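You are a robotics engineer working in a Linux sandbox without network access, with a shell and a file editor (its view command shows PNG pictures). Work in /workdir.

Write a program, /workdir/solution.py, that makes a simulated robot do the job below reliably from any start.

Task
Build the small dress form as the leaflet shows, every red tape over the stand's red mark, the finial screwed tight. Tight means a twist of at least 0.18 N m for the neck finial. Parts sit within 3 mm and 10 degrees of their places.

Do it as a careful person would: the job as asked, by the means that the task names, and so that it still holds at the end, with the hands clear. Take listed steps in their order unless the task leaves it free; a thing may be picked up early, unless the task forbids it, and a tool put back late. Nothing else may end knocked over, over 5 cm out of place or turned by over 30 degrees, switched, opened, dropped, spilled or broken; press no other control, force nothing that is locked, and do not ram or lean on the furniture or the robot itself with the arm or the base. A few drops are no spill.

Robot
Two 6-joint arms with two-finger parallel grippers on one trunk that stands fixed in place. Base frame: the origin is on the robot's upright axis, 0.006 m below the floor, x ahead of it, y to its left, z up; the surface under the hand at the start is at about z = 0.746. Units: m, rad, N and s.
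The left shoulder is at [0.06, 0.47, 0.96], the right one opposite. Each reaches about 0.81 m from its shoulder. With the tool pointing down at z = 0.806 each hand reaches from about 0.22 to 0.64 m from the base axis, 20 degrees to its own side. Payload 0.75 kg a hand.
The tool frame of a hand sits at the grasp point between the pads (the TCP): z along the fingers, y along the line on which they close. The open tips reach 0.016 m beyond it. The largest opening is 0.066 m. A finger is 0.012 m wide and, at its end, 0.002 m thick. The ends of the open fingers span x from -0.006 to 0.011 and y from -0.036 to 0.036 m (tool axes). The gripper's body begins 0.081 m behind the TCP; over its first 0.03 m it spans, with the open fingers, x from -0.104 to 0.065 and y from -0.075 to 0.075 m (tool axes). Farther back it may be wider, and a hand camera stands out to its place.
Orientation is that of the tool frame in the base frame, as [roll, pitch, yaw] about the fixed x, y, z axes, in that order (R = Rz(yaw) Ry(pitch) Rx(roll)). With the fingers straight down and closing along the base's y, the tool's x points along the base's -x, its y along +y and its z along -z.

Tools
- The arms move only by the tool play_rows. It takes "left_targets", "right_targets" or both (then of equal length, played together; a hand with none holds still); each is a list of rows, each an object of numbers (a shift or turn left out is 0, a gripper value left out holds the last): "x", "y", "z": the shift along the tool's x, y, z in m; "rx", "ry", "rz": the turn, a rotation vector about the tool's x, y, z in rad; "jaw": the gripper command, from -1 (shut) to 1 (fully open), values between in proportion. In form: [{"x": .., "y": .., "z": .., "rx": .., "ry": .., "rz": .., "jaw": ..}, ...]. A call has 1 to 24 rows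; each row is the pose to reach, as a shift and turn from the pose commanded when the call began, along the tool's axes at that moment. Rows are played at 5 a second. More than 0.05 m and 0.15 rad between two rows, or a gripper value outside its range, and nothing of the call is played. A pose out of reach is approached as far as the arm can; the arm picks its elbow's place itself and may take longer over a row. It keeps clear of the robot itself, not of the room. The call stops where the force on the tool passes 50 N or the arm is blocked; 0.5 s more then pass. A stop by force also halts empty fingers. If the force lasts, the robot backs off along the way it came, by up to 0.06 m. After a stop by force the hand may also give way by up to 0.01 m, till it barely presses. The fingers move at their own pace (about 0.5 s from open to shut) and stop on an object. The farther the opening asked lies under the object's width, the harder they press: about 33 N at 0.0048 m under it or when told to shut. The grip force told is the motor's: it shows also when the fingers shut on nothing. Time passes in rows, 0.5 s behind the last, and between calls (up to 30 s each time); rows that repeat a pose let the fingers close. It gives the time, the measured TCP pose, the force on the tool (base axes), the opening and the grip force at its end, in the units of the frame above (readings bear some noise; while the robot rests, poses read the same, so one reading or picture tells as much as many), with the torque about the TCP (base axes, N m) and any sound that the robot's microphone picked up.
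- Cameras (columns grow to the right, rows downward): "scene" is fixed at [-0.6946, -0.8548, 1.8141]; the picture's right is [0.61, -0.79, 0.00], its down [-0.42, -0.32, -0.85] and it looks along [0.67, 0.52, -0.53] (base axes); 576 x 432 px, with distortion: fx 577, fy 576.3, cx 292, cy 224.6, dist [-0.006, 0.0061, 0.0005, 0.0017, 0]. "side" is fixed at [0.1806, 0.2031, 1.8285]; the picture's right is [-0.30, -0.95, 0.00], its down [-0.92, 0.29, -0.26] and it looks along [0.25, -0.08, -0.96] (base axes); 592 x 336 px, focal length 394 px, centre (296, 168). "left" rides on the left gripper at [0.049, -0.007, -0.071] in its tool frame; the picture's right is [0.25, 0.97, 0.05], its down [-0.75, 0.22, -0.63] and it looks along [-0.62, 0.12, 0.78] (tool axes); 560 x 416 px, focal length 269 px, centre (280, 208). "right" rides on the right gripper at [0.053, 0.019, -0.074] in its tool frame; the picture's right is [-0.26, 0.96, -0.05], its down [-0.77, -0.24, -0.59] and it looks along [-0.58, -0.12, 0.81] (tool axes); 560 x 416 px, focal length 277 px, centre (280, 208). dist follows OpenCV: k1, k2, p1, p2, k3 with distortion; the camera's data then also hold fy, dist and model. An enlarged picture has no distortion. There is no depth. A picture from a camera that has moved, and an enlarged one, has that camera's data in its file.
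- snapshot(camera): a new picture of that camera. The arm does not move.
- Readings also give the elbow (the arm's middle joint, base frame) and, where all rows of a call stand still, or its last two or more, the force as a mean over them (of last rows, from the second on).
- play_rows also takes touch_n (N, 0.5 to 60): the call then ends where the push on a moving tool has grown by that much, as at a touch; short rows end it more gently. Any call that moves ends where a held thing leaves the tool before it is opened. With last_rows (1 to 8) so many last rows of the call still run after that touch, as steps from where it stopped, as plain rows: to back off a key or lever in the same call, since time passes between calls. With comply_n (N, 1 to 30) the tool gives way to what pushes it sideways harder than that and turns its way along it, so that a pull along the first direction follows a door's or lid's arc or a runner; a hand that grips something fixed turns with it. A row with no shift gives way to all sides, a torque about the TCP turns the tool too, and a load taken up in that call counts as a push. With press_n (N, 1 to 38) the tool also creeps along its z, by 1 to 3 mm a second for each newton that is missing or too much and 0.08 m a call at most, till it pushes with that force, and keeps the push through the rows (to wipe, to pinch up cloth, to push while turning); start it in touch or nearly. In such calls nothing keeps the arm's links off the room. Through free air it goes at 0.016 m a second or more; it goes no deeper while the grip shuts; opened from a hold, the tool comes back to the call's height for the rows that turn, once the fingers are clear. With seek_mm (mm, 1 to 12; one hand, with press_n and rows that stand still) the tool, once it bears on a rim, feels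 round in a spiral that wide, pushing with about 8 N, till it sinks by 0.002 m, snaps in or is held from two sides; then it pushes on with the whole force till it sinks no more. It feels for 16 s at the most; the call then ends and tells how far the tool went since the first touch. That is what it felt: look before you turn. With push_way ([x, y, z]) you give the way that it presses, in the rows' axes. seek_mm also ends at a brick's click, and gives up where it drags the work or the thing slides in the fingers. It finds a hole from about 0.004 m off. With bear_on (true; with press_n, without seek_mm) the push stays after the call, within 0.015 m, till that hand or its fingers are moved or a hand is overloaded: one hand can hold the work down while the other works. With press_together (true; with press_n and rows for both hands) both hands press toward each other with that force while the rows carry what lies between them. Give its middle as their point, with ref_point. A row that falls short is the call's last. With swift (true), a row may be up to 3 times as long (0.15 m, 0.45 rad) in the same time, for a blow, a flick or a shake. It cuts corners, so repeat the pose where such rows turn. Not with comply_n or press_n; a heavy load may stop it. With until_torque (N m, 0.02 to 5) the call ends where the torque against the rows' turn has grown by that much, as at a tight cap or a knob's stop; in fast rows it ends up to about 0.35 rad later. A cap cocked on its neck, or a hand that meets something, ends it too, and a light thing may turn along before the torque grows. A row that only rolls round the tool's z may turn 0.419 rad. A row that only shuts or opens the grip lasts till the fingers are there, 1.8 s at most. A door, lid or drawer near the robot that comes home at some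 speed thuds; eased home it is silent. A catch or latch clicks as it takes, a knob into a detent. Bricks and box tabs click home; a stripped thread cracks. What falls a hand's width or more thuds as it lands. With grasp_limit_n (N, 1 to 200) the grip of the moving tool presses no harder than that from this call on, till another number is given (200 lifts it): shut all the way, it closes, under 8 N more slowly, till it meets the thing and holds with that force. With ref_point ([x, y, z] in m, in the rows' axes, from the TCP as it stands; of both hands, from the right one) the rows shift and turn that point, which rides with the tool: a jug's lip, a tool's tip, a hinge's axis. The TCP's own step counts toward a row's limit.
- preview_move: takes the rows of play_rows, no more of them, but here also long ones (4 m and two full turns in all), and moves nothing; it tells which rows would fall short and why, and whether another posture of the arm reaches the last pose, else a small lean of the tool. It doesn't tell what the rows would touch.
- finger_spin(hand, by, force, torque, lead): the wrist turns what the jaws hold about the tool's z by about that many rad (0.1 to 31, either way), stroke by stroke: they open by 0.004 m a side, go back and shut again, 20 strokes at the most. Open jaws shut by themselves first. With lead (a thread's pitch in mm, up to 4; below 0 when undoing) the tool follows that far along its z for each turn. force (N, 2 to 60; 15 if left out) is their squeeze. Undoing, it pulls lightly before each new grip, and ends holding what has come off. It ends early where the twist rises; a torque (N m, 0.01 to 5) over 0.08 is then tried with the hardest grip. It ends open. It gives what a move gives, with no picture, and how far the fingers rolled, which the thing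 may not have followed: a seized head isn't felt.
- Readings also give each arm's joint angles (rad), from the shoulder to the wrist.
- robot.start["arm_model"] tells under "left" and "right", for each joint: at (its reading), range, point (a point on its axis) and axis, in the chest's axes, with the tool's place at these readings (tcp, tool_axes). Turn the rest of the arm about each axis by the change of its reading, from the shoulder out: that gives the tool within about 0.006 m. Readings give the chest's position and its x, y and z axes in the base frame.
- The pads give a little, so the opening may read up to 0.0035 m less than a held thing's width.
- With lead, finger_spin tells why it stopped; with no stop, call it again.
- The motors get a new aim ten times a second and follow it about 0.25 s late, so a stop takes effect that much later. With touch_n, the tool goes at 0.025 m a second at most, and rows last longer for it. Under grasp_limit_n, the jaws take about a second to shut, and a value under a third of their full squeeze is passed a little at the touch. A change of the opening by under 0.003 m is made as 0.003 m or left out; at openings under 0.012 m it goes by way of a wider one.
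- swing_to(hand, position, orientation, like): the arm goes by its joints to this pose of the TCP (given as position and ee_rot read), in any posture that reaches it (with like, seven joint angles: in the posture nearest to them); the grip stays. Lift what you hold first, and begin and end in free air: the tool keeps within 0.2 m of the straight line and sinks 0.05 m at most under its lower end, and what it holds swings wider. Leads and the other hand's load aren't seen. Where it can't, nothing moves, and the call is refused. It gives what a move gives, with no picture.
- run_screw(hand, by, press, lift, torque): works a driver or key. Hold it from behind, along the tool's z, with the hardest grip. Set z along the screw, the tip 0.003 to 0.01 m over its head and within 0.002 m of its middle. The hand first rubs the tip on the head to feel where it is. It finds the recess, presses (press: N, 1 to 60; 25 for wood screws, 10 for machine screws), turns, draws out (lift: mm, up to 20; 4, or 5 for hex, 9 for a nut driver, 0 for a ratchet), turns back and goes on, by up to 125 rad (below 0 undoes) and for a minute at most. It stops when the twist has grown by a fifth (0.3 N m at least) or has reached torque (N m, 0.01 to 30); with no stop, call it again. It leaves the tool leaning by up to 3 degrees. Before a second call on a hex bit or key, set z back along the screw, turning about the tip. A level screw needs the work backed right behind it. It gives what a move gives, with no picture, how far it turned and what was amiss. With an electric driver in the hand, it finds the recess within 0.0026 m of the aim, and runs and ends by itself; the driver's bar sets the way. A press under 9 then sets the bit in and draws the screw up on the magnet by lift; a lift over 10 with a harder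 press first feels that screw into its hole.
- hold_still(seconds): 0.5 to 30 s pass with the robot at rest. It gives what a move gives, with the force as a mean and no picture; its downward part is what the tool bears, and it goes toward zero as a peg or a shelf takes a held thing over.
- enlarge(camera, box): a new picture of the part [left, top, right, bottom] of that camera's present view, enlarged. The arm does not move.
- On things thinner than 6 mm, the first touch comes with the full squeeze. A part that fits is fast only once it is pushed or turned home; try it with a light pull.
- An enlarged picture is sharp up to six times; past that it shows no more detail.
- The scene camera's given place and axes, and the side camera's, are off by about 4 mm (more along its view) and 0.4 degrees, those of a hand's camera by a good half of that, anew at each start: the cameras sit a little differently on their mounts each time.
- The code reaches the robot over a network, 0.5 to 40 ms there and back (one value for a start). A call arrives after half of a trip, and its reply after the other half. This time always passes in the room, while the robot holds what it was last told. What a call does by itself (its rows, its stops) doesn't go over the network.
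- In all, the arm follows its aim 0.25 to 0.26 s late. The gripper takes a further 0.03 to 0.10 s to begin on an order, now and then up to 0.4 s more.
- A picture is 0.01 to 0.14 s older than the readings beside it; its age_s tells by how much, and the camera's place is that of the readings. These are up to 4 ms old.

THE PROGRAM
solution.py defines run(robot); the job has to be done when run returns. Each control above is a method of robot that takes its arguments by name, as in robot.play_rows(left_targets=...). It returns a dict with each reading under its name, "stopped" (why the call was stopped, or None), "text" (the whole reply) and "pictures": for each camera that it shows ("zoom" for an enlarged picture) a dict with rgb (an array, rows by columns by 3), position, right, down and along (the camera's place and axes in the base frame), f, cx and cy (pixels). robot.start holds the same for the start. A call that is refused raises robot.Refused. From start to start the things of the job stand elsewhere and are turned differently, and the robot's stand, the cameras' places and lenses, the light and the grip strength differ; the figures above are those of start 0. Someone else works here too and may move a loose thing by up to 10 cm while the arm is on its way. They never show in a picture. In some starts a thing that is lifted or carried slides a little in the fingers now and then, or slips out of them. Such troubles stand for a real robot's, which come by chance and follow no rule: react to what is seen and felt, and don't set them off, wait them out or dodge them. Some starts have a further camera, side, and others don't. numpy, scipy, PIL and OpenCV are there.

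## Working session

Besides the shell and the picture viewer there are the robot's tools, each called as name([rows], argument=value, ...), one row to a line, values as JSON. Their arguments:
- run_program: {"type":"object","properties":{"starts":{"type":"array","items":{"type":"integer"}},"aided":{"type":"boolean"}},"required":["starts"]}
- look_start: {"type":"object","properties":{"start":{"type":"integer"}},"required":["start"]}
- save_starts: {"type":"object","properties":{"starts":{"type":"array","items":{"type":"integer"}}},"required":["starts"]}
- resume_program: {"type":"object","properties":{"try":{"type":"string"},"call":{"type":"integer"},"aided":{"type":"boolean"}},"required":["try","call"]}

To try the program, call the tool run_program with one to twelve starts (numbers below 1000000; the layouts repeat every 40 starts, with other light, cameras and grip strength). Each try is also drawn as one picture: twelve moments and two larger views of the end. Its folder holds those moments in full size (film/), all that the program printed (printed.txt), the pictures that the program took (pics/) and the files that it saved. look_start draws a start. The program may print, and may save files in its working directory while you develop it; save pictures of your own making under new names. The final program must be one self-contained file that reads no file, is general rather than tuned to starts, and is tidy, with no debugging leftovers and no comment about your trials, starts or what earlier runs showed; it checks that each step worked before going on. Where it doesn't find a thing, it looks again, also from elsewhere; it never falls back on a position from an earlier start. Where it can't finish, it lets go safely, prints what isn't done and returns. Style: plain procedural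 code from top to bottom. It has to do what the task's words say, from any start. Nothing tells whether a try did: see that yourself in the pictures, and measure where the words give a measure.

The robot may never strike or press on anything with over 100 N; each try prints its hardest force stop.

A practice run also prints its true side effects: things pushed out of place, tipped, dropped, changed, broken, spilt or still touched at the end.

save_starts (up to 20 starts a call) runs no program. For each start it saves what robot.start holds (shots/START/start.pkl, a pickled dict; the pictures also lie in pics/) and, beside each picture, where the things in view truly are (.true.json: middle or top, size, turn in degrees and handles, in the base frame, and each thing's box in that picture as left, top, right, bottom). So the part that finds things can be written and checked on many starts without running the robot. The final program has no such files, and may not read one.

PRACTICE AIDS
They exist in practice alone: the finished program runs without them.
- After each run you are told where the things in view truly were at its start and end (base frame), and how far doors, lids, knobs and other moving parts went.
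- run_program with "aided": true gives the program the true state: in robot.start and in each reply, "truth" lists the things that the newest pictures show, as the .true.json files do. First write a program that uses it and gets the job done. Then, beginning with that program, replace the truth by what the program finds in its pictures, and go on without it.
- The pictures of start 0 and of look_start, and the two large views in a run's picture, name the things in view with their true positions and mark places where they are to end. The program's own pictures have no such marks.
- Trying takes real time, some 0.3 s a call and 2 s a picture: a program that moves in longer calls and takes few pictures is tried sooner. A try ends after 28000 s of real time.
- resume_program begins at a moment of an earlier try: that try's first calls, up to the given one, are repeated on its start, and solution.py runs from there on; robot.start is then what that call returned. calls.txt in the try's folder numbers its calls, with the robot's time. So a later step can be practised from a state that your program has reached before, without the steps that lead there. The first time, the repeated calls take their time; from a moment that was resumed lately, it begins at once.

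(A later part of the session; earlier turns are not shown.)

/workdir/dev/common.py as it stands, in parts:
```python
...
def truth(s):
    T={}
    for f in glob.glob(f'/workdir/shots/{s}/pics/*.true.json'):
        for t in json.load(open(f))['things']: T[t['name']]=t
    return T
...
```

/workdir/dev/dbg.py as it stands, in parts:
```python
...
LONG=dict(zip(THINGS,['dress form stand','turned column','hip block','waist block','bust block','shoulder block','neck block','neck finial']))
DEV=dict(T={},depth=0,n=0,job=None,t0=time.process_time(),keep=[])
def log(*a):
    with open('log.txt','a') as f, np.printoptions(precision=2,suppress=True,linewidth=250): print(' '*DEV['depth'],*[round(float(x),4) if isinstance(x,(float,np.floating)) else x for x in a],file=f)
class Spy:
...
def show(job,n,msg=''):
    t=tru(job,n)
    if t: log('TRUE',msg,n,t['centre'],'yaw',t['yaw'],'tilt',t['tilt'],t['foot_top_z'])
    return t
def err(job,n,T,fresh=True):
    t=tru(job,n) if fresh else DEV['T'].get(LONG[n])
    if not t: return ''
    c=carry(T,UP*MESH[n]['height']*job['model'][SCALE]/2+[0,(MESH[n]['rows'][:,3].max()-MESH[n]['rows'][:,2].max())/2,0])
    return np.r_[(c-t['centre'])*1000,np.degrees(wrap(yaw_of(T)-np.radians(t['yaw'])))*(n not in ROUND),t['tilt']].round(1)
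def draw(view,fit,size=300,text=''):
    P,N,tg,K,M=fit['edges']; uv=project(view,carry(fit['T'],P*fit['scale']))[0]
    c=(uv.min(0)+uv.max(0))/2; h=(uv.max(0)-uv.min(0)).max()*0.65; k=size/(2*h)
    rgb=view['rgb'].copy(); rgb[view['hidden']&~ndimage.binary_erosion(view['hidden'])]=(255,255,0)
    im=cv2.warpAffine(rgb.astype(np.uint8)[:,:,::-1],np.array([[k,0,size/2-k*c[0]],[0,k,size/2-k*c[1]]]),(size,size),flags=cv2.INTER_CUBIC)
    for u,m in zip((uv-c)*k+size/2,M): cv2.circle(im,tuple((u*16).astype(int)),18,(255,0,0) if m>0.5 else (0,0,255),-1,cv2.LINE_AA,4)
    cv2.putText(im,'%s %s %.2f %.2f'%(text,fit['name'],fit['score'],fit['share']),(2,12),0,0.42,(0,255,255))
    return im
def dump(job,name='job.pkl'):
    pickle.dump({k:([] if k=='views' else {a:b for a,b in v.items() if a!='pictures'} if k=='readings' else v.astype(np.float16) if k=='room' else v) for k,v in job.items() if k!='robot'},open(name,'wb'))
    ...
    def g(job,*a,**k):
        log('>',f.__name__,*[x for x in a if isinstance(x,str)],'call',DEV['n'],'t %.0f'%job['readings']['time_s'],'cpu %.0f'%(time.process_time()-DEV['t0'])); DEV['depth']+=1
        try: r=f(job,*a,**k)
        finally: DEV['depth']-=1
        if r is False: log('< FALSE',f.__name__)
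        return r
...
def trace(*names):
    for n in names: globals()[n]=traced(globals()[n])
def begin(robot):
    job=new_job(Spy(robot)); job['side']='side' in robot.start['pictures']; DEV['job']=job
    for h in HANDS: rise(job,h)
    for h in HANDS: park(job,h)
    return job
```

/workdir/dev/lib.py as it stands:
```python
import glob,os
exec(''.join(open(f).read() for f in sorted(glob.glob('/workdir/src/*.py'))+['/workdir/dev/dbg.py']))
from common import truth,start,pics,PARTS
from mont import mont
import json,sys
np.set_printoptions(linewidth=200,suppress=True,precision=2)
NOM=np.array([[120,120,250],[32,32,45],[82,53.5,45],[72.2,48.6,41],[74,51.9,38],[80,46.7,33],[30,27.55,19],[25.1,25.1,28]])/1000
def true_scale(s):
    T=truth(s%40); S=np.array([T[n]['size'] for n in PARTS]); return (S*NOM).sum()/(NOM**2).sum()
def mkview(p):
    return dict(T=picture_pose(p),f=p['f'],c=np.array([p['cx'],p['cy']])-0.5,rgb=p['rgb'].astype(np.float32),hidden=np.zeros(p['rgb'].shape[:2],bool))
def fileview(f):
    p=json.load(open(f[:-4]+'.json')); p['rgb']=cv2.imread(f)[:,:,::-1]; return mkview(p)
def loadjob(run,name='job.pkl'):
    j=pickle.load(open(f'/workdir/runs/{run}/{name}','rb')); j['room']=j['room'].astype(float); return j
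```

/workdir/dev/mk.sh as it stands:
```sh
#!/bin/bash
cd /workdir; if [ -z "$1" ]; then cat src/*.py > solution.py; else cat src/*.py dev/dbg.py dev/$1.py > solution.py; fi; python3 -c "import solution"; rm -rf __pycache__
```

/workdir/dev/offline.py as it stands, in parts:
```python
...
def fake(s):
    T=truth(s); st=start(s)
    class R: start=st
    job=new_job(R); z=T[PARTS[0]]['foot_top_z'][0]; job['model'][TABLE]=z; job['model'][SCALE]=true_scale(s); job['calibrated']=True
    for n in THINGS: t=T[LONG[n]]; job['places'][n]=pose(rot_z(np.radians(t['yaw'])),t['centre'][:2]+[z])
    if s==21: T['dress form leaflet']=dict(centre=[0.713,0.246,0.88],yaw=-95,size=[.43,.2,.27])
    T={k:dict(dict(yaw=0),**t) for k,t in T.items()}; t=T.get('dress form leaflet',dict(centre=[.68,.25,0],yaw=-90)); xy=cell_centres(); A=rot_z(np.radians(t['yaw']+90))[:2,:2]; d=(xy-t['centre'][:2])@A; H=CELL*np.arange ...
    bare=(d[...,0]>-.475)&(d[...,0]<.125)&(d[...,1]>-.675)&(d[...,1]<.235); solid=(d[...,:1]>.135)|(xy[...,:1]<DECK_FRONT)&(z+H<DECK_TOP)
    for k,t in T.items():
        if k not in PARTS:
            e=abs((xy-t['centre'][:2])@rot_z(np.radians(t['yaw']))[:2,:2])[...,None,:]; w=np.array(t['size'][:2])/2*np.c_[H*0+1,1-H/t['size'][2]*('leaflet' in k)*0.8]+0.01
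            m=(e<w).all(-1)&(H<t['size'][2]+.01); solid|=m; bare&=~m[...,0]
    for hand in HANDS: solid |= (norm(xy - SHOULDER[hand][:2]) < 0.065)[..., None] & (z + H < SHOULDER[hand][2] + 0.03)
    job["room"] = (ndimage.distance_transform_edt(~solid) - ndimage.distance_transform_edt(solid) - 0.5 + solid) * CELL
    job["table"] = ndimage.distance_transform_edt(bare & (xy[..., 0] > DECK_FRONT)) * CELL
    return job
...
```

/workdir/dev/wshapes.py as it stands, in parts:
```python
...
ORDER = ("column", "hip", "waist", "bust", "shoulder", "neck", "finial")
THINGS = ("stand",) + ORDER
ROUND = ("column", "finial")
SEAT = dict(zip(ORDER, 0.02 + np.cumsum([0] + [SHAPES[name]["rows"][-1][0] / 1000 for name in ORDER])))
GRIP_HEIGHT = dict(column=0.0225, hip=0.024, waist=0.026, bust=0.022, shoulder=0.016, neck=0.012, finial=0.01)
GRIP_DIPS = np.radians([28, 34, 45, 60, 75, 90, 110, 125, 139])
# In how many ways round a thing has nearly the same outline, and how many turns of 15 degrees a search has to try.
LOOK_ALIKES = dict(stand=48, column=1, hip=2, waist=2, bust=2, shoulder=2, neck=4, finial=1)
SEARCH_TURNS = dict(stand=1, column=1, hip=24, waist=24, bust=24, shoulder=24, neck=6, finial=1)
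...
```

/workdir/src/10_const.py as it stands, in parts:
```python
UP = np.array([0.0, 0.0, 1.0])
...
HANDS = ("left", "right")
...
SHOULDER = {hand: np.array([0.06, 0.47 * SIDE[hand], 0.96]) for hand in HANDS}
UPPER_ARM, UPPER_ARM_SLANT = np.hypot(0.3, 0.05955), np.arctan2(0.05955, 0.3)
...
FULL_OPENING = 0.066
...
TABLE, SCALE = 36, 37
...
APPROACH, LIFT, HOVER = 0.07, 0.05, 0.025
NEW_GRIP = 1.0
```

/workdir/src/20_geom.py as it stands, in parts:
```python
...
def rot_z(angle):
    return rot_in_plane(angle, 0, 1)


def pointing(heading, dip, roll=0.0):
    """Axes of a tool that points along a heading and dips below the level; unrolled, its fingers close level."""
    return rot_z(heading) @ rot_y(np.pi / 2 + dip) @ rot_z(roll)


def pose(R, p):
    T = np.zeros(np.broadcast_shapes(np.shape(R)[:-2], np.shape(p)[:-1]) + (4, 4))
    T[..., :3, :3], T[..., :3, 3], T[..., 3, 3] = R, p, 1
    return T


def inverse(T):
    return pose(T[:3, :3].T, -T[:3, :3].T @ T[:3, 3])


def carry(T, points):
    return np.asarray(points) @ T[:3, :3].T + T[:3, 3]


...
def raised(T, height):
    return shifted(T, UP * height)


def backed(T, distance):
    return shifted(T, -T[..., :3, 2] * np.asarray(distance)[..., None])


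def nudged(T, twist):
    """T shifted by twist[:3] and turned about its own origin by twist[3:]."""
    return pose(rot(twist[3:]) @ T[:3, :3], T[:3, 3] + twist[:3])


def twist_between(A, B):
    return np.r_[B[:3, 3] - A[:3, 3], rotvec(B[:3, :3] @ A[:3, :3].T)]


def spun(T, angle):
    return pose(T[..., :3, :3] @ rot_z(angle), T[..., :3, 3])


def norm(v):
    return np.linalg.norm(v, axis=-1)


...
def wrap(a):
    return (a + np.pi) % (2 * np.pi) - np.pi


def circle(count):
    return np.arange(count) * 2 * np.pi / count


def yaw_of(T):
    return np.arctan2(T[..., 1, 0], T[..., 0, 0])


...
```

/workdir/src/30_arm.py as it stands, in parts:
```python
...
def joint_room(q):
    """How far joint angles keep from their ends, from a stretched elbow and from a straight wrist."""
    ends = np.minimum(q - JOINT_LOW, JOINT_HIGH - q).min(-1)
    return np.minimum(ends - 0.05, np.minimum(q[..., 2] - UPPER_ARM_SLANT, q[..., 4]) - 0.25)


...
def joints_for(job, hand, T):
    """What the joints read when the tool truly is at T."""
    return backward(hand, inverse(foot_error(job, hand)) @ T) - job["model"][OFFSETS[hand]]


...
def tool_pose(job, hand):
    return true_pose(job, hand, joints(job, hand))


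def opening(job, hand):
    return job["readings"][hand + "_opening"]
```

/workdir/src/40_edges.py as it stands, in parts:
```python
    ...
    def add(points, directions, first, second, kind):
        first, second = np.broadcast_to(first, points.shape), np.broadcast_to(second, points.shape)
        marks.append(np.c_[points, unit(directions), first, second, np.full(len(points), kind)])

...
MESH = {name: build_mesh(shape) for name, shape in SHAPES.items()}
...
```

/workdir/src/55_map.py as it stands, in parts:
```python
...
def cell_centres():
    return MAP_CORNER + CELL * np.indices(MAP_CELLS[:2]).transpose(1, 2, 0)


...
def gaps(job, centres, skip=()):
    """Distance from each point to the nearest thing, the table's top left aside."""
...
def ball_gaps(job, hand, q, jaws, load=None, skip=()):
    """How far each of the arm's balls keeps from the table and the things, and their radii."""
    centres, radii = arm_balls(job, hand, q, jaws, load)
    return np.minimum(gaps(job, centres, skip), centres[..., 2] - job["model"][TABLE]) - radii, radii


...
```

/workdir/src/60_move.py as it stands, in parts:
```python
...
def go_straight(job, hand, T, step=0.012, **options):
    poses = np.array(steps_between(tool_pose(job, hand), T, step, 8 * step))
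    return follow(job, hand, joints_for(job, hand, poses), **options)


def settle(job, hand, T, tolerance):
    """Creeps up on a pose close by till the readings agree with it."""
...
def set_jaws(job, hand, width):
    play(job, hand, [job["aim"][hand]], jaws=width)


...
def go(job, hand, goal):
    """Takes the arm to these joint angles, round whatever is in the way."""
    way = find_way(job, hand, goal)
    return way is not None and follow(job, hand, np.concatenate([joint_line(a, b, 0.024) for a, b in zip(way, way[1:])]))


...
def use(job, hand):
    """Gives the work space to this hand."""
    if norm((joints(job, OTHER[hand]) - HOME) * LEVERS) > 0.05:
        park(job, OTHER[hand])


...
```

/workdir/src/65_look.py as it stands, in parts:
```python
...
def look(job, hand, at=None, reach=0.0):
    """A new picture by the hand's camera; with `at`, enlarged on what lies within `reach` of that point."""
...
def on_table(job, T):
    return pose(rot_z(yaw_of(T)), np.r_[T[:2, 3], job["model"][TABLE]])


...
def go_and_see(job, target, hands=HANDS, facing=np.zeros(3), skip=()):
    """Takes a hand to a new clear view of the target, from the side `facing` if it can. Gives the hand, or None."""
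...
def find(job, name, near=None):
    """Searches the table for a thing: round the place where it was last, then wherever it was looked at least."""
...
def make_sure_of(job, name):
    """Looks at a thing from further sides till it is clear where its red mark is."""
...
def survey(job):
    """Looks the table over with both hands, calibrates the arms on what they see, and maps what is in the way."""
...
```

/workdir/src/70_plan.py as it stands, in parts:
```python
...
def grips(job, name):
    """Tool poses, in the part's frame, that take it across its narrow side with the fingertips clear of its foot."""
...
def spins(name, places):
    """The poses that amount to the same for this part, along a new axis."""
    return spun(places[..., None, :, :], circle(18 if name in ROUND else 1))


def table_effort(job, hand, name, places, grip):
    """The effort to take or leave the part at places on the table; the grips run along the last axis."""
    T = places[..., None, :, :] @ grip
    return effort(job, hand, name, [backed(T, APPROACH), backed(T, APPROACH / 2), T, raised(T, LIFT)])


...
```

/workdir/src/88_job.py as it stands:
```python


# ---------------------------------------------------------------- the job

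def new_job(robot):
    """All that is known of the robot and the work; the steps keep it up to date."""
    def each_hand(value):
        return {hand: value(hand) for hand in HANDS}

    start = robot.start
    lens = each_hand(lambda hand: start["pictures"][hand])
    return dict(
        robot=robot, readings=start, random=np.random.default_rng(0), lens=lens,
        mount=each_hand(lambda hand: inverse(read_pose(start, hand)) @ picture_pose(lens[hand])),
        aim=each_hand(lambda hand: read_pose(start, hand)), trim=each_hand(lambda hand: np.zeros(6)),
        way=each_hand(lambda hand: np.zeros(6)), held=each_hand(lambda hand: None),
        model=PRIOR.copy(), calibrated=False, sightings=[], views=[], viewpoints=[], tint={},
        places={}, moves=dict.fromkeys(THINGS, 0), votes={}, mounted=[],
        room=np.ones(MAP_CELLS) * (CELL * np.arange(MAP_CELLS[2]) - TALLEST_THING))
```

```bash
cd /workdir/dev && sed -i "s/dict(dict(yaw=0),\*\*t)/dict(dict(yaw=0,size=[.05,.05,.03]),**t)/" offline.py && python3 - <<'EOF'
from offline import *
job=fake(11); n='bust'; g=grips(job,n); T=job['places'][n]@g; h='right'
q=joints_for(job,h,np.stack([backed(T, APPROACH), backed(T, APPROACH / 2), T, raised(T, LIFT)],-3))
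print(joint_room(q).min(-1),abs(np.diff(q,axis=-2)).max((-1,-2)))
gap,r=ball_gaps(job,h,q,.066,skip=(n,)); e=(gap/(0.0015+.25*r)).min(1); print(e.min(1),e.argmin(1)); print(table_effort(job,h,n,spins(n,job['places'][n]),g))
print({k:(t['centre'],t.get('size')) for k,t in truth(11).items() if k not in PARTS})
EOF
```

```text
[-0.06 -0.02  0.09  0.36  0.18  0.16  0.42  0.66  0.61  0.09  0.11  0.17  0.3   0.34  0.16  0.23  0.44  0.54] [0.21 0.21 0.22 0.28 0.25 0.22 0.18 0.17 0.16 0.16 0.16 0.17 0.17 0.19 0.22 0.28 0.26 0.22]
[ -0.03   1.48   0.45  -0.53  -1.63  -2.79  -4.22  -7.57  -9.61 -12.07  -9.9   -7.85  -5.78  -4.74  -3.66  -2.06  -0.84   0.6 ] [13 12 12 33 33 33 33 17 17 13 41 13 43 45 45 45 45 45]
[[inf inf inf inf inf inf inf inf inf inf inf inf inf inf inf inf inf inf]]
{'black thread cone': ([0.627, -0.326, 0.802], [0.077, 0.075, 0.113]), 'needle box': ([0.314, -0.553, 0.754], [0.06, 0.031, 0.017]), 'floss box': ([0.198, -0.518, 0.755], [0.08, 0.042, 0.018]), 'dress form leaflet': ([0.619, 0.241, 0.872], [0.4, 0.183, 0.253])}
```

```bash
cd /workdir && cat > src/70_plan.py <<'EOF'


# ---------------------------------------------------------------- choosing hands and grips

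def grips(job, name, skews=(0.0,)):
    """Tool poses, in the part's frame, that take it across its narrow side with the fingertips clear of its foot."""
    steep = np.sin(GRIP_DIPS) > 0.8
    reach_down = 0.016 * np.sin(GRIP_DIPS) + np.maximum(0.011 * np.cos(GRIP_DIPS), -0.005 * np.cos(GRIP_DIPS)) + 0.004
    back = np.where(steep, np.maximum(reach_down - GRIP_HEIGHT[name], 0) / np.sin(GRIP_DIPS), 0.005)
    z = np.maximum(GRIP_HEIGHT[name], reach_down - back * np.sin(GRIP_DIPS))
    found = []
    for heading in np.add.outer(circle(LOOK_ALIKES[name]), skews).ravel():
        closing = rot_z(heading)[:, 1]
        across = MESH[name]["V"] @ closing * job["model"][SCALE]
        if np.ptp(across) < FULL_OPENING - 0.005:
            found.append(backed(pose(pointing(heading, GRIP_DIPS), closing * (across.max() + across.min()) / 2 + z[:, None] * UP), back))
    return np.concatenate(found)


def jaws_for(name):
    return 0.052 if MESH[name]["radius"] < 0.02 else FULL_OPENING


def effort(job, hand, name, tools):
    """How awkward it is to pass through a list of tool poses (each of any leading shape); infinite if it can't be done."""
    q = joints_for(job, hand, np.stack(tools, -3))
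    room = joint_room(q).min(-1)
    possible = (room > 0) & (abs(np.diff(q, axis=-2)).max((-1, -2)) < 0.8)
    cost = np.full(room.shape, np.inf)
    if possible.any():
        gap, radii = ball_gaps(job, hand, q[possible], jaws_for(name), skip=(name,))
        ease = gap / (0.0015 + 0.25 * radii)
        crowded = np.where(ease.min((-1, -2)) > 1, 0.1 * np.exp(1 - ease).sum(-1).max(-1), np.inf)
        cost[possible] = np.exp(-room[possible] / 0.1) + crowded
    return cost


def spins(name, places):
    """The poses that amount to the same for this part, along a new axis."""
    return spun(places[..., None, :, :], circle(24 if name in ROUND else 1))


def table_effort(job, hand, name, places, grip):
    """The effort to take or leave the part at places on the table, for each of its spins and each grip."""
    T = spins(name, places)[..., None, :, :] @ grip
    return effort(job, hand, name, [backed(T, APPROACH), backed(T, APPROACH / 2), T, raised(T, LIFT)])


def seat(job, name):
    return raised(job["places"]["stand"], SEAT[name] * job["model"][SCALE])


def rod_above(job, name):
    """The length of rod that stands above the part's seat."""
    return (MESH["stand"]["height"] - SEAT[name]) * job["model"][SCALE]


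def rod_effort(job, hand, name, grip):
    """The effort to bring the part down the rod and let it go, for each of its spins and each grip."""
    T = spins(name, seat(job, name))[:, None] @ grip
    way = [raised(T, height) for height in np.linspace(rod_above(job, name) + HOVER, 0, 6)]
    cost = effort(job, hand, name, way + [backed(T, APPROACH / 2)] + [backed(T, APPROACH)] * (name not in ORDER[-2:]))
    return np.where((grip[:, 2, 2] < -0.995) | (name != "finial"), cost, np.inf)


def table_spots(job, margin):
    spots = cell_centres()[job["table"] > margin]
    return np.c_[spots, np.full(len(spots), job["model"][TABLE])]


def stopovers(job, name):
    """Free places where the part can be set down for a new grip, and the least effort from each to its seat."""
    radius, rng, grip = MESH[name]["radius"] * job["model"][SCALE], job["random"], grips(job, name)
    spots = table_spots(job, radius + 0.025)
    reach = np.array([norm((spots - SHOULDER[hand])[:, :2]) for hand in HANDS])
    good = (gaps(job, spots + 0.008 * UP, (name,)) > radius + 0.015) & (reach.min(0) < 0.68) & (reach.min(0) > 0.25)
    spots = spots[good][np.argsort(reach.max(0)[good] + rng.uniform(0, 4, good.sum()))[:40]]
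    places = pose(rot_z(circle(1 if name in ROUND else 12) + rng.uniform(0, 1, (len(spots), 1))), spots[:, None]).reshape(-1, 4, 4)
    at_place = np.hstack([table_effort(job, hand, name, places, grip).min(1) for hand in HANDS])
    from_grip = np.hstack([rod_effort(job, hand, name, grip).min(0) for hand in HANDS])
    for _ in range(3):
        from_place = NEW_GRIP + (at_place + from_grip).min(1)
        from_grip = np.minimum(from_grip, (at_place + from_place[:, None]).min(0, initial=np.inf))
    return places, from_place


def choose_grip(job, name):
    """The hand and tool pose with which to take the part so that it gets to its seat most easily; None if it can't."""
    grip = grips(job, name, (0.0,) if name in ROUND else GRIP_SKEWS)
    skew = np.minimum(abs(grip[:, 0, 1]), abs(grip[:, 1, 1])) * (1 if name == "neck" else 3)
    taking = np.array([table_effort(job, hand, name, job["places"][name], grip) for hand in HANDS]) + skew
    taking += job["random"].uniform(0, 0.3, taking.shape) * job["failures"]
    cost = taking + np.array([rod_effort(job, hand, name, grip).min(0, keepdims=True) for hand in HANDS])
    if cost.min() > taking.min() + NEW_GRIP:
        places, onward = stopovers(job, name)
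        for h, k in np.argwhere(taking.min(1) < np.sort(taking.min(1), None)[:17][-1]):
            leaving = table_effort(job, HANDS[h], name, places, grip[k:k + 1]).min((1, 2))
            cost[h, :, k] = np.minimum(cost[h, :, k], taking[h, :, k] + (leaving + onward).min(initial=np.inf))
    h, spin, k = np.unravel_index(cost.argmin(), cost.shape)
    return (HANDS[h], spins(name, job["places"][name])[spin] @ grip[k]) if np.isfinite(cost.min()) else None


def choose_stopover(job, hand):
    """Where to set the held part down for a new grip."""
    name, held = job["held"][hand]
    places, onward = (np.concatenate(pair) for pair in zip(stopovers(job, name), stopovers(job, name)))
    cost = table_effort(job, hand, name, places, inverse(held)[None])[..., 0] + np.minimum(onward, 10)[:, None]
    if np.isinf(cost.min(initial=np.inf)):
        raise RuntimeError(f"there is no room to set the {name} down")
    return spins(name, places)[np.unravel_index(cost.argmin(), cost.shape)]


def move_places(job, stand):
    """All places as they would be with the stand, and what is on it, at this pose."""
    on_rod = {name: raised(stand, SEAT[name] * job["model"][SCALE]) for name in job["mounted"]}
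    return {**job["places"], "stand": stand, **on_rod}


def stand_grips(job):
    """By what the stand can be held low down, and the tool poses for that in the stand's frame."""
    if "hip" in job["mounted"]:
        return "hip", raised(grips(job, "hip"), SEAT["hip"] * job["model"][SCALE] - 0.008)
    height = SEAT[ORDER[len(job["mounted"])]] * job["model"][SCALE] + 0.022
    return "column", backed(pose(pointing(circle(4)[:, None], GRIP_DIPS), height * UP), 0.005).reshape(-1, 4, 4)


def choose_stand_move(job, name):
    """A short slide of the stand after which the part can be taken and put on: the hand, its grip and the stand's goal."""
    stand, rng, radius = job["places"]["stand"], job["random"], MESH["stand"]["radius"] * job["model"][SCALE]
    spots = rng.permutation(table_spots(job, radius + 0.02))
    way = np.linspace(stand[:3, 3], spots, 12) + 0.008 * UP
    spots = spots[(gaps(job, way, ["stand"] + job["mounted"]) > radius + np.linspace(0, 0.02, 12)[:, None]).all(0)]
    twists = np.c_[rng.choice(np.r_[spots - stand[:3, 3], np.zeros((20, 3))], 1200), rng.normal(0, 0.6, (1200, 1)) * UP]
    lengths = 5 * norm(twists[:, :3]) + 0.3 * abs(twists[:, 5])
    handle, holds = stand_grips(job)
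    grip = {part: grips(job, part) for part in (name, "finial")}
    any_grip = grips(job, name, (0.0,) if name in ROUND else GRIP_SKEWS)
    least, best = np.inf, None
    for length, twist in zip(np.sort(lengths), twists[lengths.argsort()]):
        if length > least:
            break
        after = dict(job, places=move_places(job, nudged(stand, twist)))
        mounting = {part: min(rod_effort(after, hand, part, grip[part]).min() for hand in HANDS) for part in grip}
        cost = length + 2 * mounting[name] + min(mounting["finial"], 0.5)
        if cost < least:
            cost += min(table_effort(after, hand, name, job["places"][name], any_grip).min() for hand in HANDS)
        for hand in HANDS if cost < least else ():
            tools = np.array([nudged(stand, share * twist) @ holds for share in np.linspace(0, 1, 7)])
            q = joints_for(job, hand, tools)
            smooth = (joint_room(q).min(0) > 0) & (abs(np.diff(q, axis=0)).max((0, 2)) < 0.8)
            smooth &= ball_gaps(job, hand, q, FULL_OPENING, skip=["stand"] + job["mounted"])[0].min((0, 2)) > 0.008
            ends = [effort(state, hand, handle, [backed(T, APPROACH), backed(T, APPROACH / 2), T]) for state, T in ((job, tools[0]), (after, tools[-1]))]
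            total = np.where(smooth, cost + ends[0] + ends[1], np.inf)
            if total.min() < least:
                least, best = total.min(), (hand, holds[total.argmin()], after["places"]["stand"])
    return best
EOF
python3 - <<'EOF'
p='/workdir/dev/wshapes.py'; s=open(p).read()
s=s.replace("125, 139])\n","125, 139])\nGRIP_SKEWS = np.radians([0, -9, 9, -18, 18, -27, 27, -36, 36])\n"); open(p,'w').write(s)
p='/workdir/src/30_arm.py'; s=open(p).read()
s=s.replace("np.minimum(q[..., 2] - UPPER_ARM_SLANT, q[..., 4]) - 0.25)","np.minimum(q[..., 2] - UPPER_ARM_SLANT - 0.25, q[..., 4] - 0.13))"); open(p,'w').write(s)
p='/workdir/src/88_job.py'; s=open(p).read()
s=s.replace("mounted=[],","mounted=[], failures=0,"); open(p,'w').write(s)
EOF
python3 dev/wshapes.py; cd dev; cat > sim.py <<'EOF'
from offline import *
for s in map(int,sys.argv[1:]):
    job=fake(s); o=[]; t=time.time()
    try:
      for n in ORDER:
        o.append(' '+n[:2]+':')
        for it in range(6):
            c=choose_grip(job,n)
            if c is None:
                m=choose_stand_move(job,n); tw=twist_between(job['places']['stand'],m[2]); o.append('[S%s %dmm %d°]'%(m[0][0],norm(tw[:3])*1000,np.degrees(tw[5]))); job['places']=move_places(job,m[2]); continue
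            h,T=c; g=inverse(job['places'].pop(n))@T; job['held'][h]=(n,inverse(g)); sk=round(np.degrees(np.arcsin(min(abs(g[:2,1]))))) if n not in ROUND else 0
            o.append('%s%d%s'%(h[0].upper(),round(np.degrees(np.arctan2(-g[2,2],-g[2,0]))),'s%d'%sk if sk else ''))
            if rod_effort(job,h,n,g[None]).min()<np.inf: job['held'][h]=None; job['mounted'].append(n); job['places'][n]=seat(job,n); break
            job['places'][n]=choose_stopover(job,h); job['held'][h]=None
        else: raise Exception('loop')
    except Exception as e: o.append(' FAIL '+repr(e)[:40])
    print(s,'%ds'%(time.time()-t),''.join(o),flush=True)
EOF
(OMP_NUM_THREADS=1 python3 sim.py $(seq 0 19) > a.txt & OMP_NUM_THREADS=1 python3 sim.py $(seq 20 39) > b.txt; wait; cat a.txt b.txt)
```

```text
Still running in the background as job /tmp/bash_jobs.1000/0187233fd564 (pid 4114).
```

```bash
cd /workdir/dev; cat a.txt b.txt
```

```text
0 45s  co:L34 hi:L34 wa:L139 bu:R110L45 sh:R125L45 ne:L75L45 fi: FAIL TypeError("'NoneType' object is not subs
1 3s  co:R34 hi:R139s9 wa:R139 bu:R45 sh:L34s9 ne:R75 fi:R125R90
2 45s  co:L139 hi:R90L139 wa:L90L34 bu:R125L45 sh:L125 ne:L60 fi: FAIL TypeError("'NoneType' object is not subs
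3 2s  co:L139 hi:L139s18 wa:L139 bu:R60 sh:R125R60 ne:R60 fi:L90
4 28s  co:R34 hi:R110L34 wa: FAIL TypeError("'NoneType' object is not subs
5 59s  co:R34 hi:R110R34 wa:L60L34 bu:L60 sh:R125 ne:R125 fi: FAIL TypeError("'NoneType' object is not subs
6 2s  co:L110L34 hi:L34 wa:L139s9 bu:L60 sh:L75 ne:L125 fi:L90
7 49s  co:R34 hi:L34 wa:L139 bu:R110L45 sh:R110L45 ne:L45s9 fi: FAIL TypeError("'NoneType' object is not subs
8 36s  co:R34 hi:L125L34 wa:R45 bu:L45 sh:R45s18 ne:L125 fi: FAIL TypeError("'NoneType' object is not subs
9 39s  co: FAIL TypeError("'NoneType' object is not subs
10 88s  co:[Sl 26mm 1°]L45L34 hi:R45L34 wa:L45 bu:R45L45 sh:L110 ne:L90 fi:L90
11 62s  co:L34 hi:R125R34 wa:L45 bu:R45s9R45 sh:L125s9 ne:R45 fi: FAIL TypeError("'NoneType' object is not subs
12 49s  co:L34 hi:R110R34 wa:L34 bu:L139 sh:R125 ne:R125 fi: FAIL TypeError("'NoneType' object is not subs
13 9s  co:L60L139 hi:L45L139 wa:R125L45 bu:L45 sh:L125 ne:R45 fi:R125L90
20 43s  co:R34 hi:L110L34s9 wa:L60 bu:R110L60 sh:R125L60 ne:R110R60 fi: FAIL TypeError("'NoneType' object is not subs
21 43s  co:R139 hi:R90L34 wa:R34 bu:L60 sh:L45 ne:R34 fi: FAIL TypeError("'NoneType' object is not subs
22 40s  co:L139 hi:R139 wa:L45s9 bu:L110R45 sh:R110R45 ne:R60R125 fi: FAIL TypeError("'NoneType' object is not subs
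23 34s  co:R34 hi:R139 wa:L90R139 bu:L110R45 sh:R75R45 ne:L45s18 fi: FAIL TypeError("'NoneType' object is not subs
24 8s  co:R34 hi:L60R34 wa:L75R45 bu:L90L60 sh:R125 ne:R125 fi:L125R90
25 50s  co:L34 hi:R90L34 wa:L139 bu:R110L60 sh:L60 ne: FAIL TypeError("'NoneType' object is not subs
26 4s  co:L139 hi:R139 wa:L45 bu:R45s27R45 sh:L125 ne:L75 fi:R125L90
27 58s  co:L34 hi:R139 wa:R34 bu:L139s9 sh:R110R45 ne:R60L125 fi: FAIL TypeError("'NoneType' object is not subs
28 14s  co:L34 hi:[Sl 0mm 26°]R90L34 wa:L45 bu:R34s18L60 sh:L125 ne:L125 fi:R125L90
29 55s  co:R34 hi:R110R34 wa:R90R34 bu:L110R60 sh:L60R60 ne:R75s9 fi: FAIL TypeError("'NoneType' object is not subs
30 52s  co:R139 hi:L139 wa:R34 bu:L139 sh:R45 ne:R45 fi: FAIL TypeError("'NoneType' object is not subs
31 8s  co:L34 hi:L34 wa:R34s18 bu:R110L60 sh:R125L75 ne:R125s9 fi:R125L90
32 91s  co:R34 hi:[Sl 0mm 24°]L139s9 wa:R139s9 bu:R125 sh:L75R125 ne:L60s27 fi: FAIL TypeError("'NoneType' object is not subs
33 13s  co:L139 hi:[Sl 0mm -31°]L110L34 wa:L139s9 bu:L110L45 sh:L90 ne:R34s27 fi:R125L90
34 39s  co:L125R34 hi:R34 wa:L90R45 bu:L110R45 sh:L110R125 ne:R125 fi: FAIL TypeError("'NoneType' object is not subs
```

```bash
kill -- -$(cat /tmp/bash_jobs.1000/0187233fd564/pid); cd /workdir && cat > src/80_do.py <<'EOF'


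# ---------------------------------------------------------------- handling the parts

def see_in_hand(job, hand, name, T):
    """Where a part that should be at T, between the fingers, is seen to be; None if it isn't there."""
    view = look(job, hand, carry(T, UP * MESH[name]["height"] / 2), 0.015 + 1.2 * MESH[name]["radius"])
    fit = fit_shape(view, name, T, job["model"][SCALE], CLOSE_FIT, 3)
    return fit["T"] if fit and fit["score"] > 0.5 else None


def check_grip(job, hand):
    """Measures how the part sits in the fingers now. False if it has left them."""
    name, held = job["held"][hand]
    tool = tool_pose(job, hand)
    if opening(job, hand) < 0.008:
        job["held"][hand] = None
        return False
    T = see_in_hand(job, hand, name, tool @ held)
    if T is not None:
        job["held"][hand] = (name, inverse(tool) @ T)
    return True


def take(job, hand, name, tool):
    """Goes to the part, looks once more from close by, grips it and lifts it. False if it isn't in the hand then."""
    grip = inverse(job["places"][name]) @ tool
    use(job, hand)
    if not go(job, hand, joints_for(job, hand, backed(tool, APPROACH))) or not confirm(job, hand, name):
        return False
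    tool = job["places"][name] @ grip
    go_straight(job, hand, backed(tool, 0.05), jaws=jaws_for(name))
    settle(job, hand, backed(tool, 0.05), 0.0012)
    go_straight(job, hand, tool, 0.008)
    T = see_in_hand(job, hand, name, job["places"][name]) if settle(job, hand, tool, 0.0012) else None
    if T is None:
        back_off(job, hand)
        return False
    job["held"][hand] = (name, inverse(tool_pose(job, hand)) @ T)
    del job["places"][name]
    set_jaws(job, hand, 0)
    go_straight(job, hand, raised(tool, LIFT))
    return check_grip(job, hand)


def back_off(job, hand, distance=APPROACH):
    go_straight(job, hand, backed(tool_pose(job, hand), distance), free=False)
    set_jaws(job, hand, FULL_OPENING)


def let_go(job, hand, distance=APPROACH):
    """Stops pressing, opens the fingers and draws them back. Gives the pose in which the part was left."""
    name, held = job["held"][hand]
    go_straight(job, hand, tool_pose(job, hand), free=False)
    T, job["held"][hand] = tool_pose(job, hand) @ held, None
    set_jaws(job, hand, jaws_for(name))
    back_off(job, hand, distance)
    return T


def tool_for(job, hand, T):
    """The tool pose that brings the held part to T."""
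    return T @ inverse(job["held"][hand][1])


def held_pose(job, hand):
    return tool_pose(job, hand) @ job["held"][hand][1]


def set_down(job, hand, place):
    """Stands the held part on the table."""
    name = job["held"][hand][0]
    arrived = go(job, hand, joints_for(job, hand, tool_for(job, hand, raised(place, LIFT))))
    if not check_grip(job, hand) or not arrived:
        return False
    go_straight(job, hand, tool_for(job, hand, raised(place, 0.01)))
    go_straight(job, hand, tool_for(job, hand, raised(place, -0.003)), 0.003, free=False)
    job["places"][name] = on_table(job, let_go(job, hand))
    job["moves"][name] += 1
    job["votes"][name] = 0.5 * (abs(wrap(circle(144) - yaw_of(place))) < 0.5)
    return confirm(job, hand, name)


def look_at_stand(job, hands):
    target = job["places"]["stand"][:3, 3] + 0.015 * UP
    hand = go_and_see(job, target, hands, skip=["stand"] + job["mounted"])
    return hand is not None and confirm(job, hand, "stand")


def hover_over_rod(job, hand):
    """Brings the held part over the rod's tip. Gives the pose in which it is to be seated, or None."""
    name, held = job["held"][hand]
    look_at_stand(job, [hand])
    cost = rod_effort(job, hand, name, inverse(held)[None])
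    goal = spins(name, seat(job, name))[cost.argmin()]
    arrived = go(job, hand, joints_for(job, hand, tool_for(job, hand, raised(goal, rod_above(job, name) + HOVER))))
    return goal if check_grip(job, hand) and arrived else None


def lower(job, hand, goal, height, step):
    """Lowers the held part to a height over its goal. Gives how far above that height it has stopped."""
    go_straight(job, hand, tool_for(job, hand, raised(goal, height)), step, free=False)
    return held_pose(job, hand)[2, 3] - goal[2, 3] - height


def centre_over_tip(job, hand, goal, top):
    for height in (0.014, 0.008, 0.004):
        go_straight(job, hand, tool_for(job, hand, raised(goal, top + height)), 0.005)
    settle(job, hand, tool_for(job, hand, raised(goal, top + 0.004)), 0.0009)


def thread_on(job, hand):
    """Brings the held block down the rod onto its seat and lets it go."""
    name = job["held"][hand][0]
    goal, top = hover_over_rod(job, hand), rod_above(job, name)
    if goal is None:
        return False
    centre_over_tip(job, hand, goal, top)
    if lower(job, hand, goal, top - 0.022, 0.002) > 0.005:
        raise RuntimeError("jam")
    for height in np.arange(top - 0.07, 0, -0.05):
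        lower(job, hand, goal, height, 0.006)
    lower(job, hand, goal, -0.006, 0.004)
    let_go(job, hand, APPROACH / 2 if name == "neck" else APPROACH)
    job["places"][name] = seat(job, name)
    job["mounted"].append(name)
    return True
EOF
sed -i 's/^LOOSE_FIT = .*/&\nCLOSE_FIT = (0.003, 0.003, 0.003, 0.05, 0.05, 0.1)/' dev/wshapes.py; python3 dev/wshapes.py
cat > dev/hooks.py <<'EOF'
trace('survey','find','make_sure_of','take','set_down','thread_on','look_at_stand','hover_over_rod')
DEV['ims']=[]
_fit=fit_shape
def fit_shape(view,*a):
    f=_fit(view,*a)
    if f and (DEV.get('view') is not view or f['score']>DEV['fit']['score']): DEV['view'],DEV['fit']=view,f
    return f
def keep(text):
    if DEV.get('view') is None: return None
    DEV['ims'].append(draw(DEV['view'],DEV['fit'],240,'%d %s'%(DEV['n'],text))); return round(DEV['fit']['score'],2),round(DEV['fit']['share'],2)
_confirm=confirm
def confirm(job,hand,name):
    DEV['view']=None; r=_confirm(job,hand,name); log('confirm',hand,name,r,*(keep('c') or ()),'misfit %.1f'%job['sightings'][-1]['misfit'],err(job,name,job['places'][name],False)); return r
_sih=see_in_hand
def see_in_hand(job,hand,name,T):
    DEV['view']=None; r=_sih(job,hand,name,T); log('in hand',name,*(keep('h') or ()),'opening',opening(job,hand),*(() if r is None else ('moved',(twist_between(T,r)*np.repeat([1000,57.3],3)).round(1),'err',err(job,name,r,LONG[name] not in DEV['fresh'])))); return r
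_lower=lower
def lower(job,hand,goal,height,step):
    r=_lower(job,hand,goal,height,step); log('lower %.0f lag %.1f'%(height*1000,r*1000),(held_pose(job,hand)[:2,3]-goal[:2,3])*1000,job['readings'][hand+'_ft_force']); return r
_cot=centre_over_tip
def centre_over_tip(job,hand,goal,top):
    r=_cot(job,hand,goal,top); n=job['held'][hand][0]; log('AT TIP call',DEV['n'],'read miss',(held_pose(job,hand)[:2,3]-goal[:2,3])*1000,'part err',err(job,n,held_pose(job,hand)),'stand err',err(job,'stand',job['places']['stand'])); return r
def sheets():
    I=DEV['ims']
    for k in range(0,len(I),35):
        P=I[k:k+35]; P=P+[P[0]*0]*(-len(P)%7); cv2.imwrite('fits%d.jpg'%(k//35),np.vstack([np.hstack(P[i:i+7]) for i in range(0,len(P),7)]))
EOF
cat > dev/t8.py <<'EOF'
def run(robot):
    job=begin(robot)
    try:
        survey(job); log('scale',job['model'][SCALE],'n',len(job['sightings'])); dump(job,'job0.pkl')
        for n in THINGS: make_sure_of(job,n)
        for n in ORDER:
            for i in range(4):
                h,T=choose_grip(job,n)
                if not take(job,h,n,T): find(job,n,T[:3,3]); make_sure_of(job,n); continue
                if np.isinf(rod_effort(job,h,n,inverse(job['held'][h][1])[None]).min()): set_down(job,h,choose_stopover(job,h)); continue
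                if n=='finial':
                    g=hover_over_rod(job,h); centre_over_tip(job,h,g,rod_above(job,n)); job['goal']=g; break
                if thread_on(job,h): show(job,n); break
    except Exception: log(traceback.format_exc())
    dump(job); sheets()
EOF
sed -i 's#dev/dbg.py dev/\$1.py#dev/dbg.py dev/hooks.py dev/$1.py#' dev/mk.sh; dev/mk.sh t8
```

```text
(no output)
```

run_program(starts=[3,6], aided=true)

```text
start 3: the program ran to its end; ended at 159 s after 184 calls; force stops 0; side effects: df column is still touched; picture: runs/019_start3/film.png
truly, at the start (base frame, m): dress form stand middle [0.278, 0.078, 0.86], turned 74.0 degrees; turned column middle [0.309, 0.298, 0.755], turned 16.0 degrees; hip block middle [0.24, 0.326, 0.755], turned 41.0 degrees; waist block middle [0.321, 0.445, 0.753], turned 75.0 degrees; bust block middle [0.271, -0.266, 0.751], turned 158.0 degrees; shoulder block middle [0.52, -0.03, 0.748], turned -147.0 degrees; neck block middle [0.377, 0.016, 0.741], turned 131.0 degrees; neck finial middle [0.35, 0.252, 0.746], turned -107.0 degrees; dress form leaflet middle [0.553, 0.361, 0.858], turned -83.0 degrees
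truly, at the end (base frame, m): dress form stand middle [0.278, 0.078, 0.86], turned 74.0 degrees; turned column middle [0.282, 0.078, 1.012], turned 124.0 degrees; hip block middle [0.24, 0.326, 0.755], turned 41.0 degrees; waist block middle [0.321, 0.445, 0.753], turned 75.0 degrees; bust block middle [0.271, -0.266, 0.751], turned 158.0 degrees; shoulder block middle [0.52, -0.03, 0.748], turned -147.0 degrees; neck block middle [0.377, 0.016, 0.741], turned 131.0 degrees; neck finial middle [0.35, 0.252, 0.746], turned -107.0 degrees; floss box middle [0.307, -0.534, 0.741], turned 19.0 degrees; dress form leaflet middle [0.553, 0.361, 0.858], turned -83.0 degrees
truly, parts that move: pink mailer left inner wall turns from 90 (shut) to 0 (open) degrees: 0 at the start, 0 to 0 on the way, 0 at the end

start 6: the program ran to its end; ended at 485 s after 357 calls; force stops 0; side effects: df finial is still touched; picture: runs/019_start6/film.png
truly, at the start (base frame, m): dress form stand middle [0.384, 0.273, 0.877], turned 62.0 degrees; turned column middle [0.563, 0.416, 0.77], turned 63.0 degrees; hip block middle [0.361, 0.005, 0.77], turned -8.0 degrees; waist block middle [0.389, 0.462, 0.768], turned -17.0 degrees; bust block middle [0.512, 0.182, 0.767], turned 57.0 degrees; shoulder block middle [0.484, 0.466, 0.764], turned -157.0 degrees; neck block middle [0.33, -0.151, 0.757], turned 122.0 degrees; neck finial middle [0.293, 0.122, 0.762], turned -2.0 degrees; grey thread cone middle [0.36, 0.64, 0.809], turned 29.0 degrees; dress form leaflet middle [0.709, 0.472, 0.89], turned -95.0 degrees; floss box middle [0.238, -0.328, 0.756], turned -22.0 degrees; needle box middle [0.406, -0.372, 0.754], turned 53.0 degrees
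truly, at the end (base frame, m): dress form stand middle [0.385, 0.27, 0.877], turned 61.0 degrees; turned column middle [0.386, 0.27, 0.791], turned 134.0 degrees; hip block middle [0.384, 0.271, 0.838], turned 61.0 degrees; waist block middle [0.385, 0.27, 0.883], turned 61.0 degrees; bust block middle [0.388, 0.268, 0.924], turned 61.0 degrees; shoulder block middle [0.386, 0.27, 0.961], turned 62.0 degrees; neck block middle [0.386, 0.27, 0.988], turned 61.0 degrees; neck finial middle [0.384, 0.27, 1.026], turned 59.0 degrees; pink mailer left wall top middle [0.311, -0.502, 0.748], turned to 0.0 degrees (shut 90.0, open 0.0); pink mailer left outer wall middle [0.307, -0.54, 0.748], turned to -0.0 degrees (shut 90.0, open 0.0); pink mailer left front ear middle [0.215, -0.543, 0.748], turned to -0.0 degrees (shut 90.0, open 0.0); pink mailer left inner wall middle [0.314, -0.465, 0.748], turned to 0.0 degrees (shut 90.0, open 0.0); dress form leaflet middle [0.709, 0.472, 0.89], turned -95.0 degrees; pink mailer left back ear middle [0.398, -0.56, 0.748], turned to 0.0 degrees (shut 90.0, open 0.0); grey thread cone middle [0.36, 0.64, 0.809], turned 29.0 degrees; pink mailer front wall middle [0.202, -0.663, 0.748], turned to 0.0 degrees (shut 90.0, open 0.0)
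truly, parts that move: pink mailer left outer wall turns from 90 (shut) to 0 (open) degrees: -0 at the start, -0 to -0 on the way, -0 at the end; pink mailer left inner wall turns from 90 (shut) to 0 (open) degrees: 0 at the start, 0 to 0 on the way, 0 at the end; pink mailer left back ear turns from 90 (shut) to 0 (open) degrees: 0 at the start, 0 to 0 on the way, 0 at the end; pink mailer front wall turns from 90 (shut) to 0 (open) degrees: 0 at the start, 0 to 0 on the way, 0 at the end; pink mailer left wall top turns from 90 (shut) to 0 (open) degrees: 0 at the start, 0 to 0 on the way, 0 at the end; pink mailer left front ear turns from 90 (shut) to 0 (open) degrees: -0 at the start, -0 to -0 on the way, -0 at the end; pink mailer left lid wing turns from 90 (shut) to 0 (open) degrees: 0 at the start, 0 to 0 on the way, 0 at the end
```

```bash
cd /workdir; grep -v make_sure runs/019_start3/log.txt | cut -c1-170 | head -130
```

```text
 > survey call 7 t 17 cpu 0
 scale 1.027 n 37
  confirm left waist True 0.87 1.0 misfit 0.5 [-3.1  3.2 -0.4  0.9  0. ]
  confirm left waist True 0.92 1.0 misfit 0.3 [-2.7  3.  -0.6  1.   0. ]
 > take left column call 162 t 121 cpu 26
  confirm left column True 0.97 1.0 misfit 2.2 [-2.4  3.7 -0.7 -0.   0. ]
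  in hand column 0.87 0.89 opening 0.0521 moved [-0.2  0.5 -0.1  0.   0.4  0.3] err [-2.5  4.1 -0.7 -0.   0. ]
  in hand column 0.9 0.55 opening 0.0277 moved [ 0.4  0.7 -0.5  1.1 -0.5 -0.1] err [-1.4  4.  -1.1 -0.   0. ]
 > thread_on left call 171 t 136 cpu 26
  > hover_over_rod left call 171 t 136 cpu 26
   > look_at_stand call 171 t 136 cpu 26
    confirm left stand True 0.67 0.41 misfit 4.2 [ 4.9  5.4 -0.4  2.6  0. ]
   in hand column 0.94 0.57 opening 0.0274 moved [-1.  -0.5  1.2 -2.1  2.4 -0.2] err [ 0.9  3.7 -0.3 -0.   2. ]
  AT TIP call 181 read miss [-0.09 -0.2 ] part err [ 0.8  3.1 -0.  -0.   1. ] stand err [ 4.9  5.4 -0.4  2.6  0. ]
  lower 214 lag 21.9 [-0.11 -3.53] [1.7, 5.7, 25.3]
 Traceback (most recent call last):
  File "solution.py", line 1471, in run
    if thread_on(job,h): show(job,n); break
       ~~~~~~~~~^^^^^^^
  File "solution.py", line 1421, in g
    try: r=f(job,*a,**k)
           ~^^^^^^^^^^^^
  File "solution.py", line 1346, in thread_on
    raise RuntimeError("jam")
RuntimeError: jam
```

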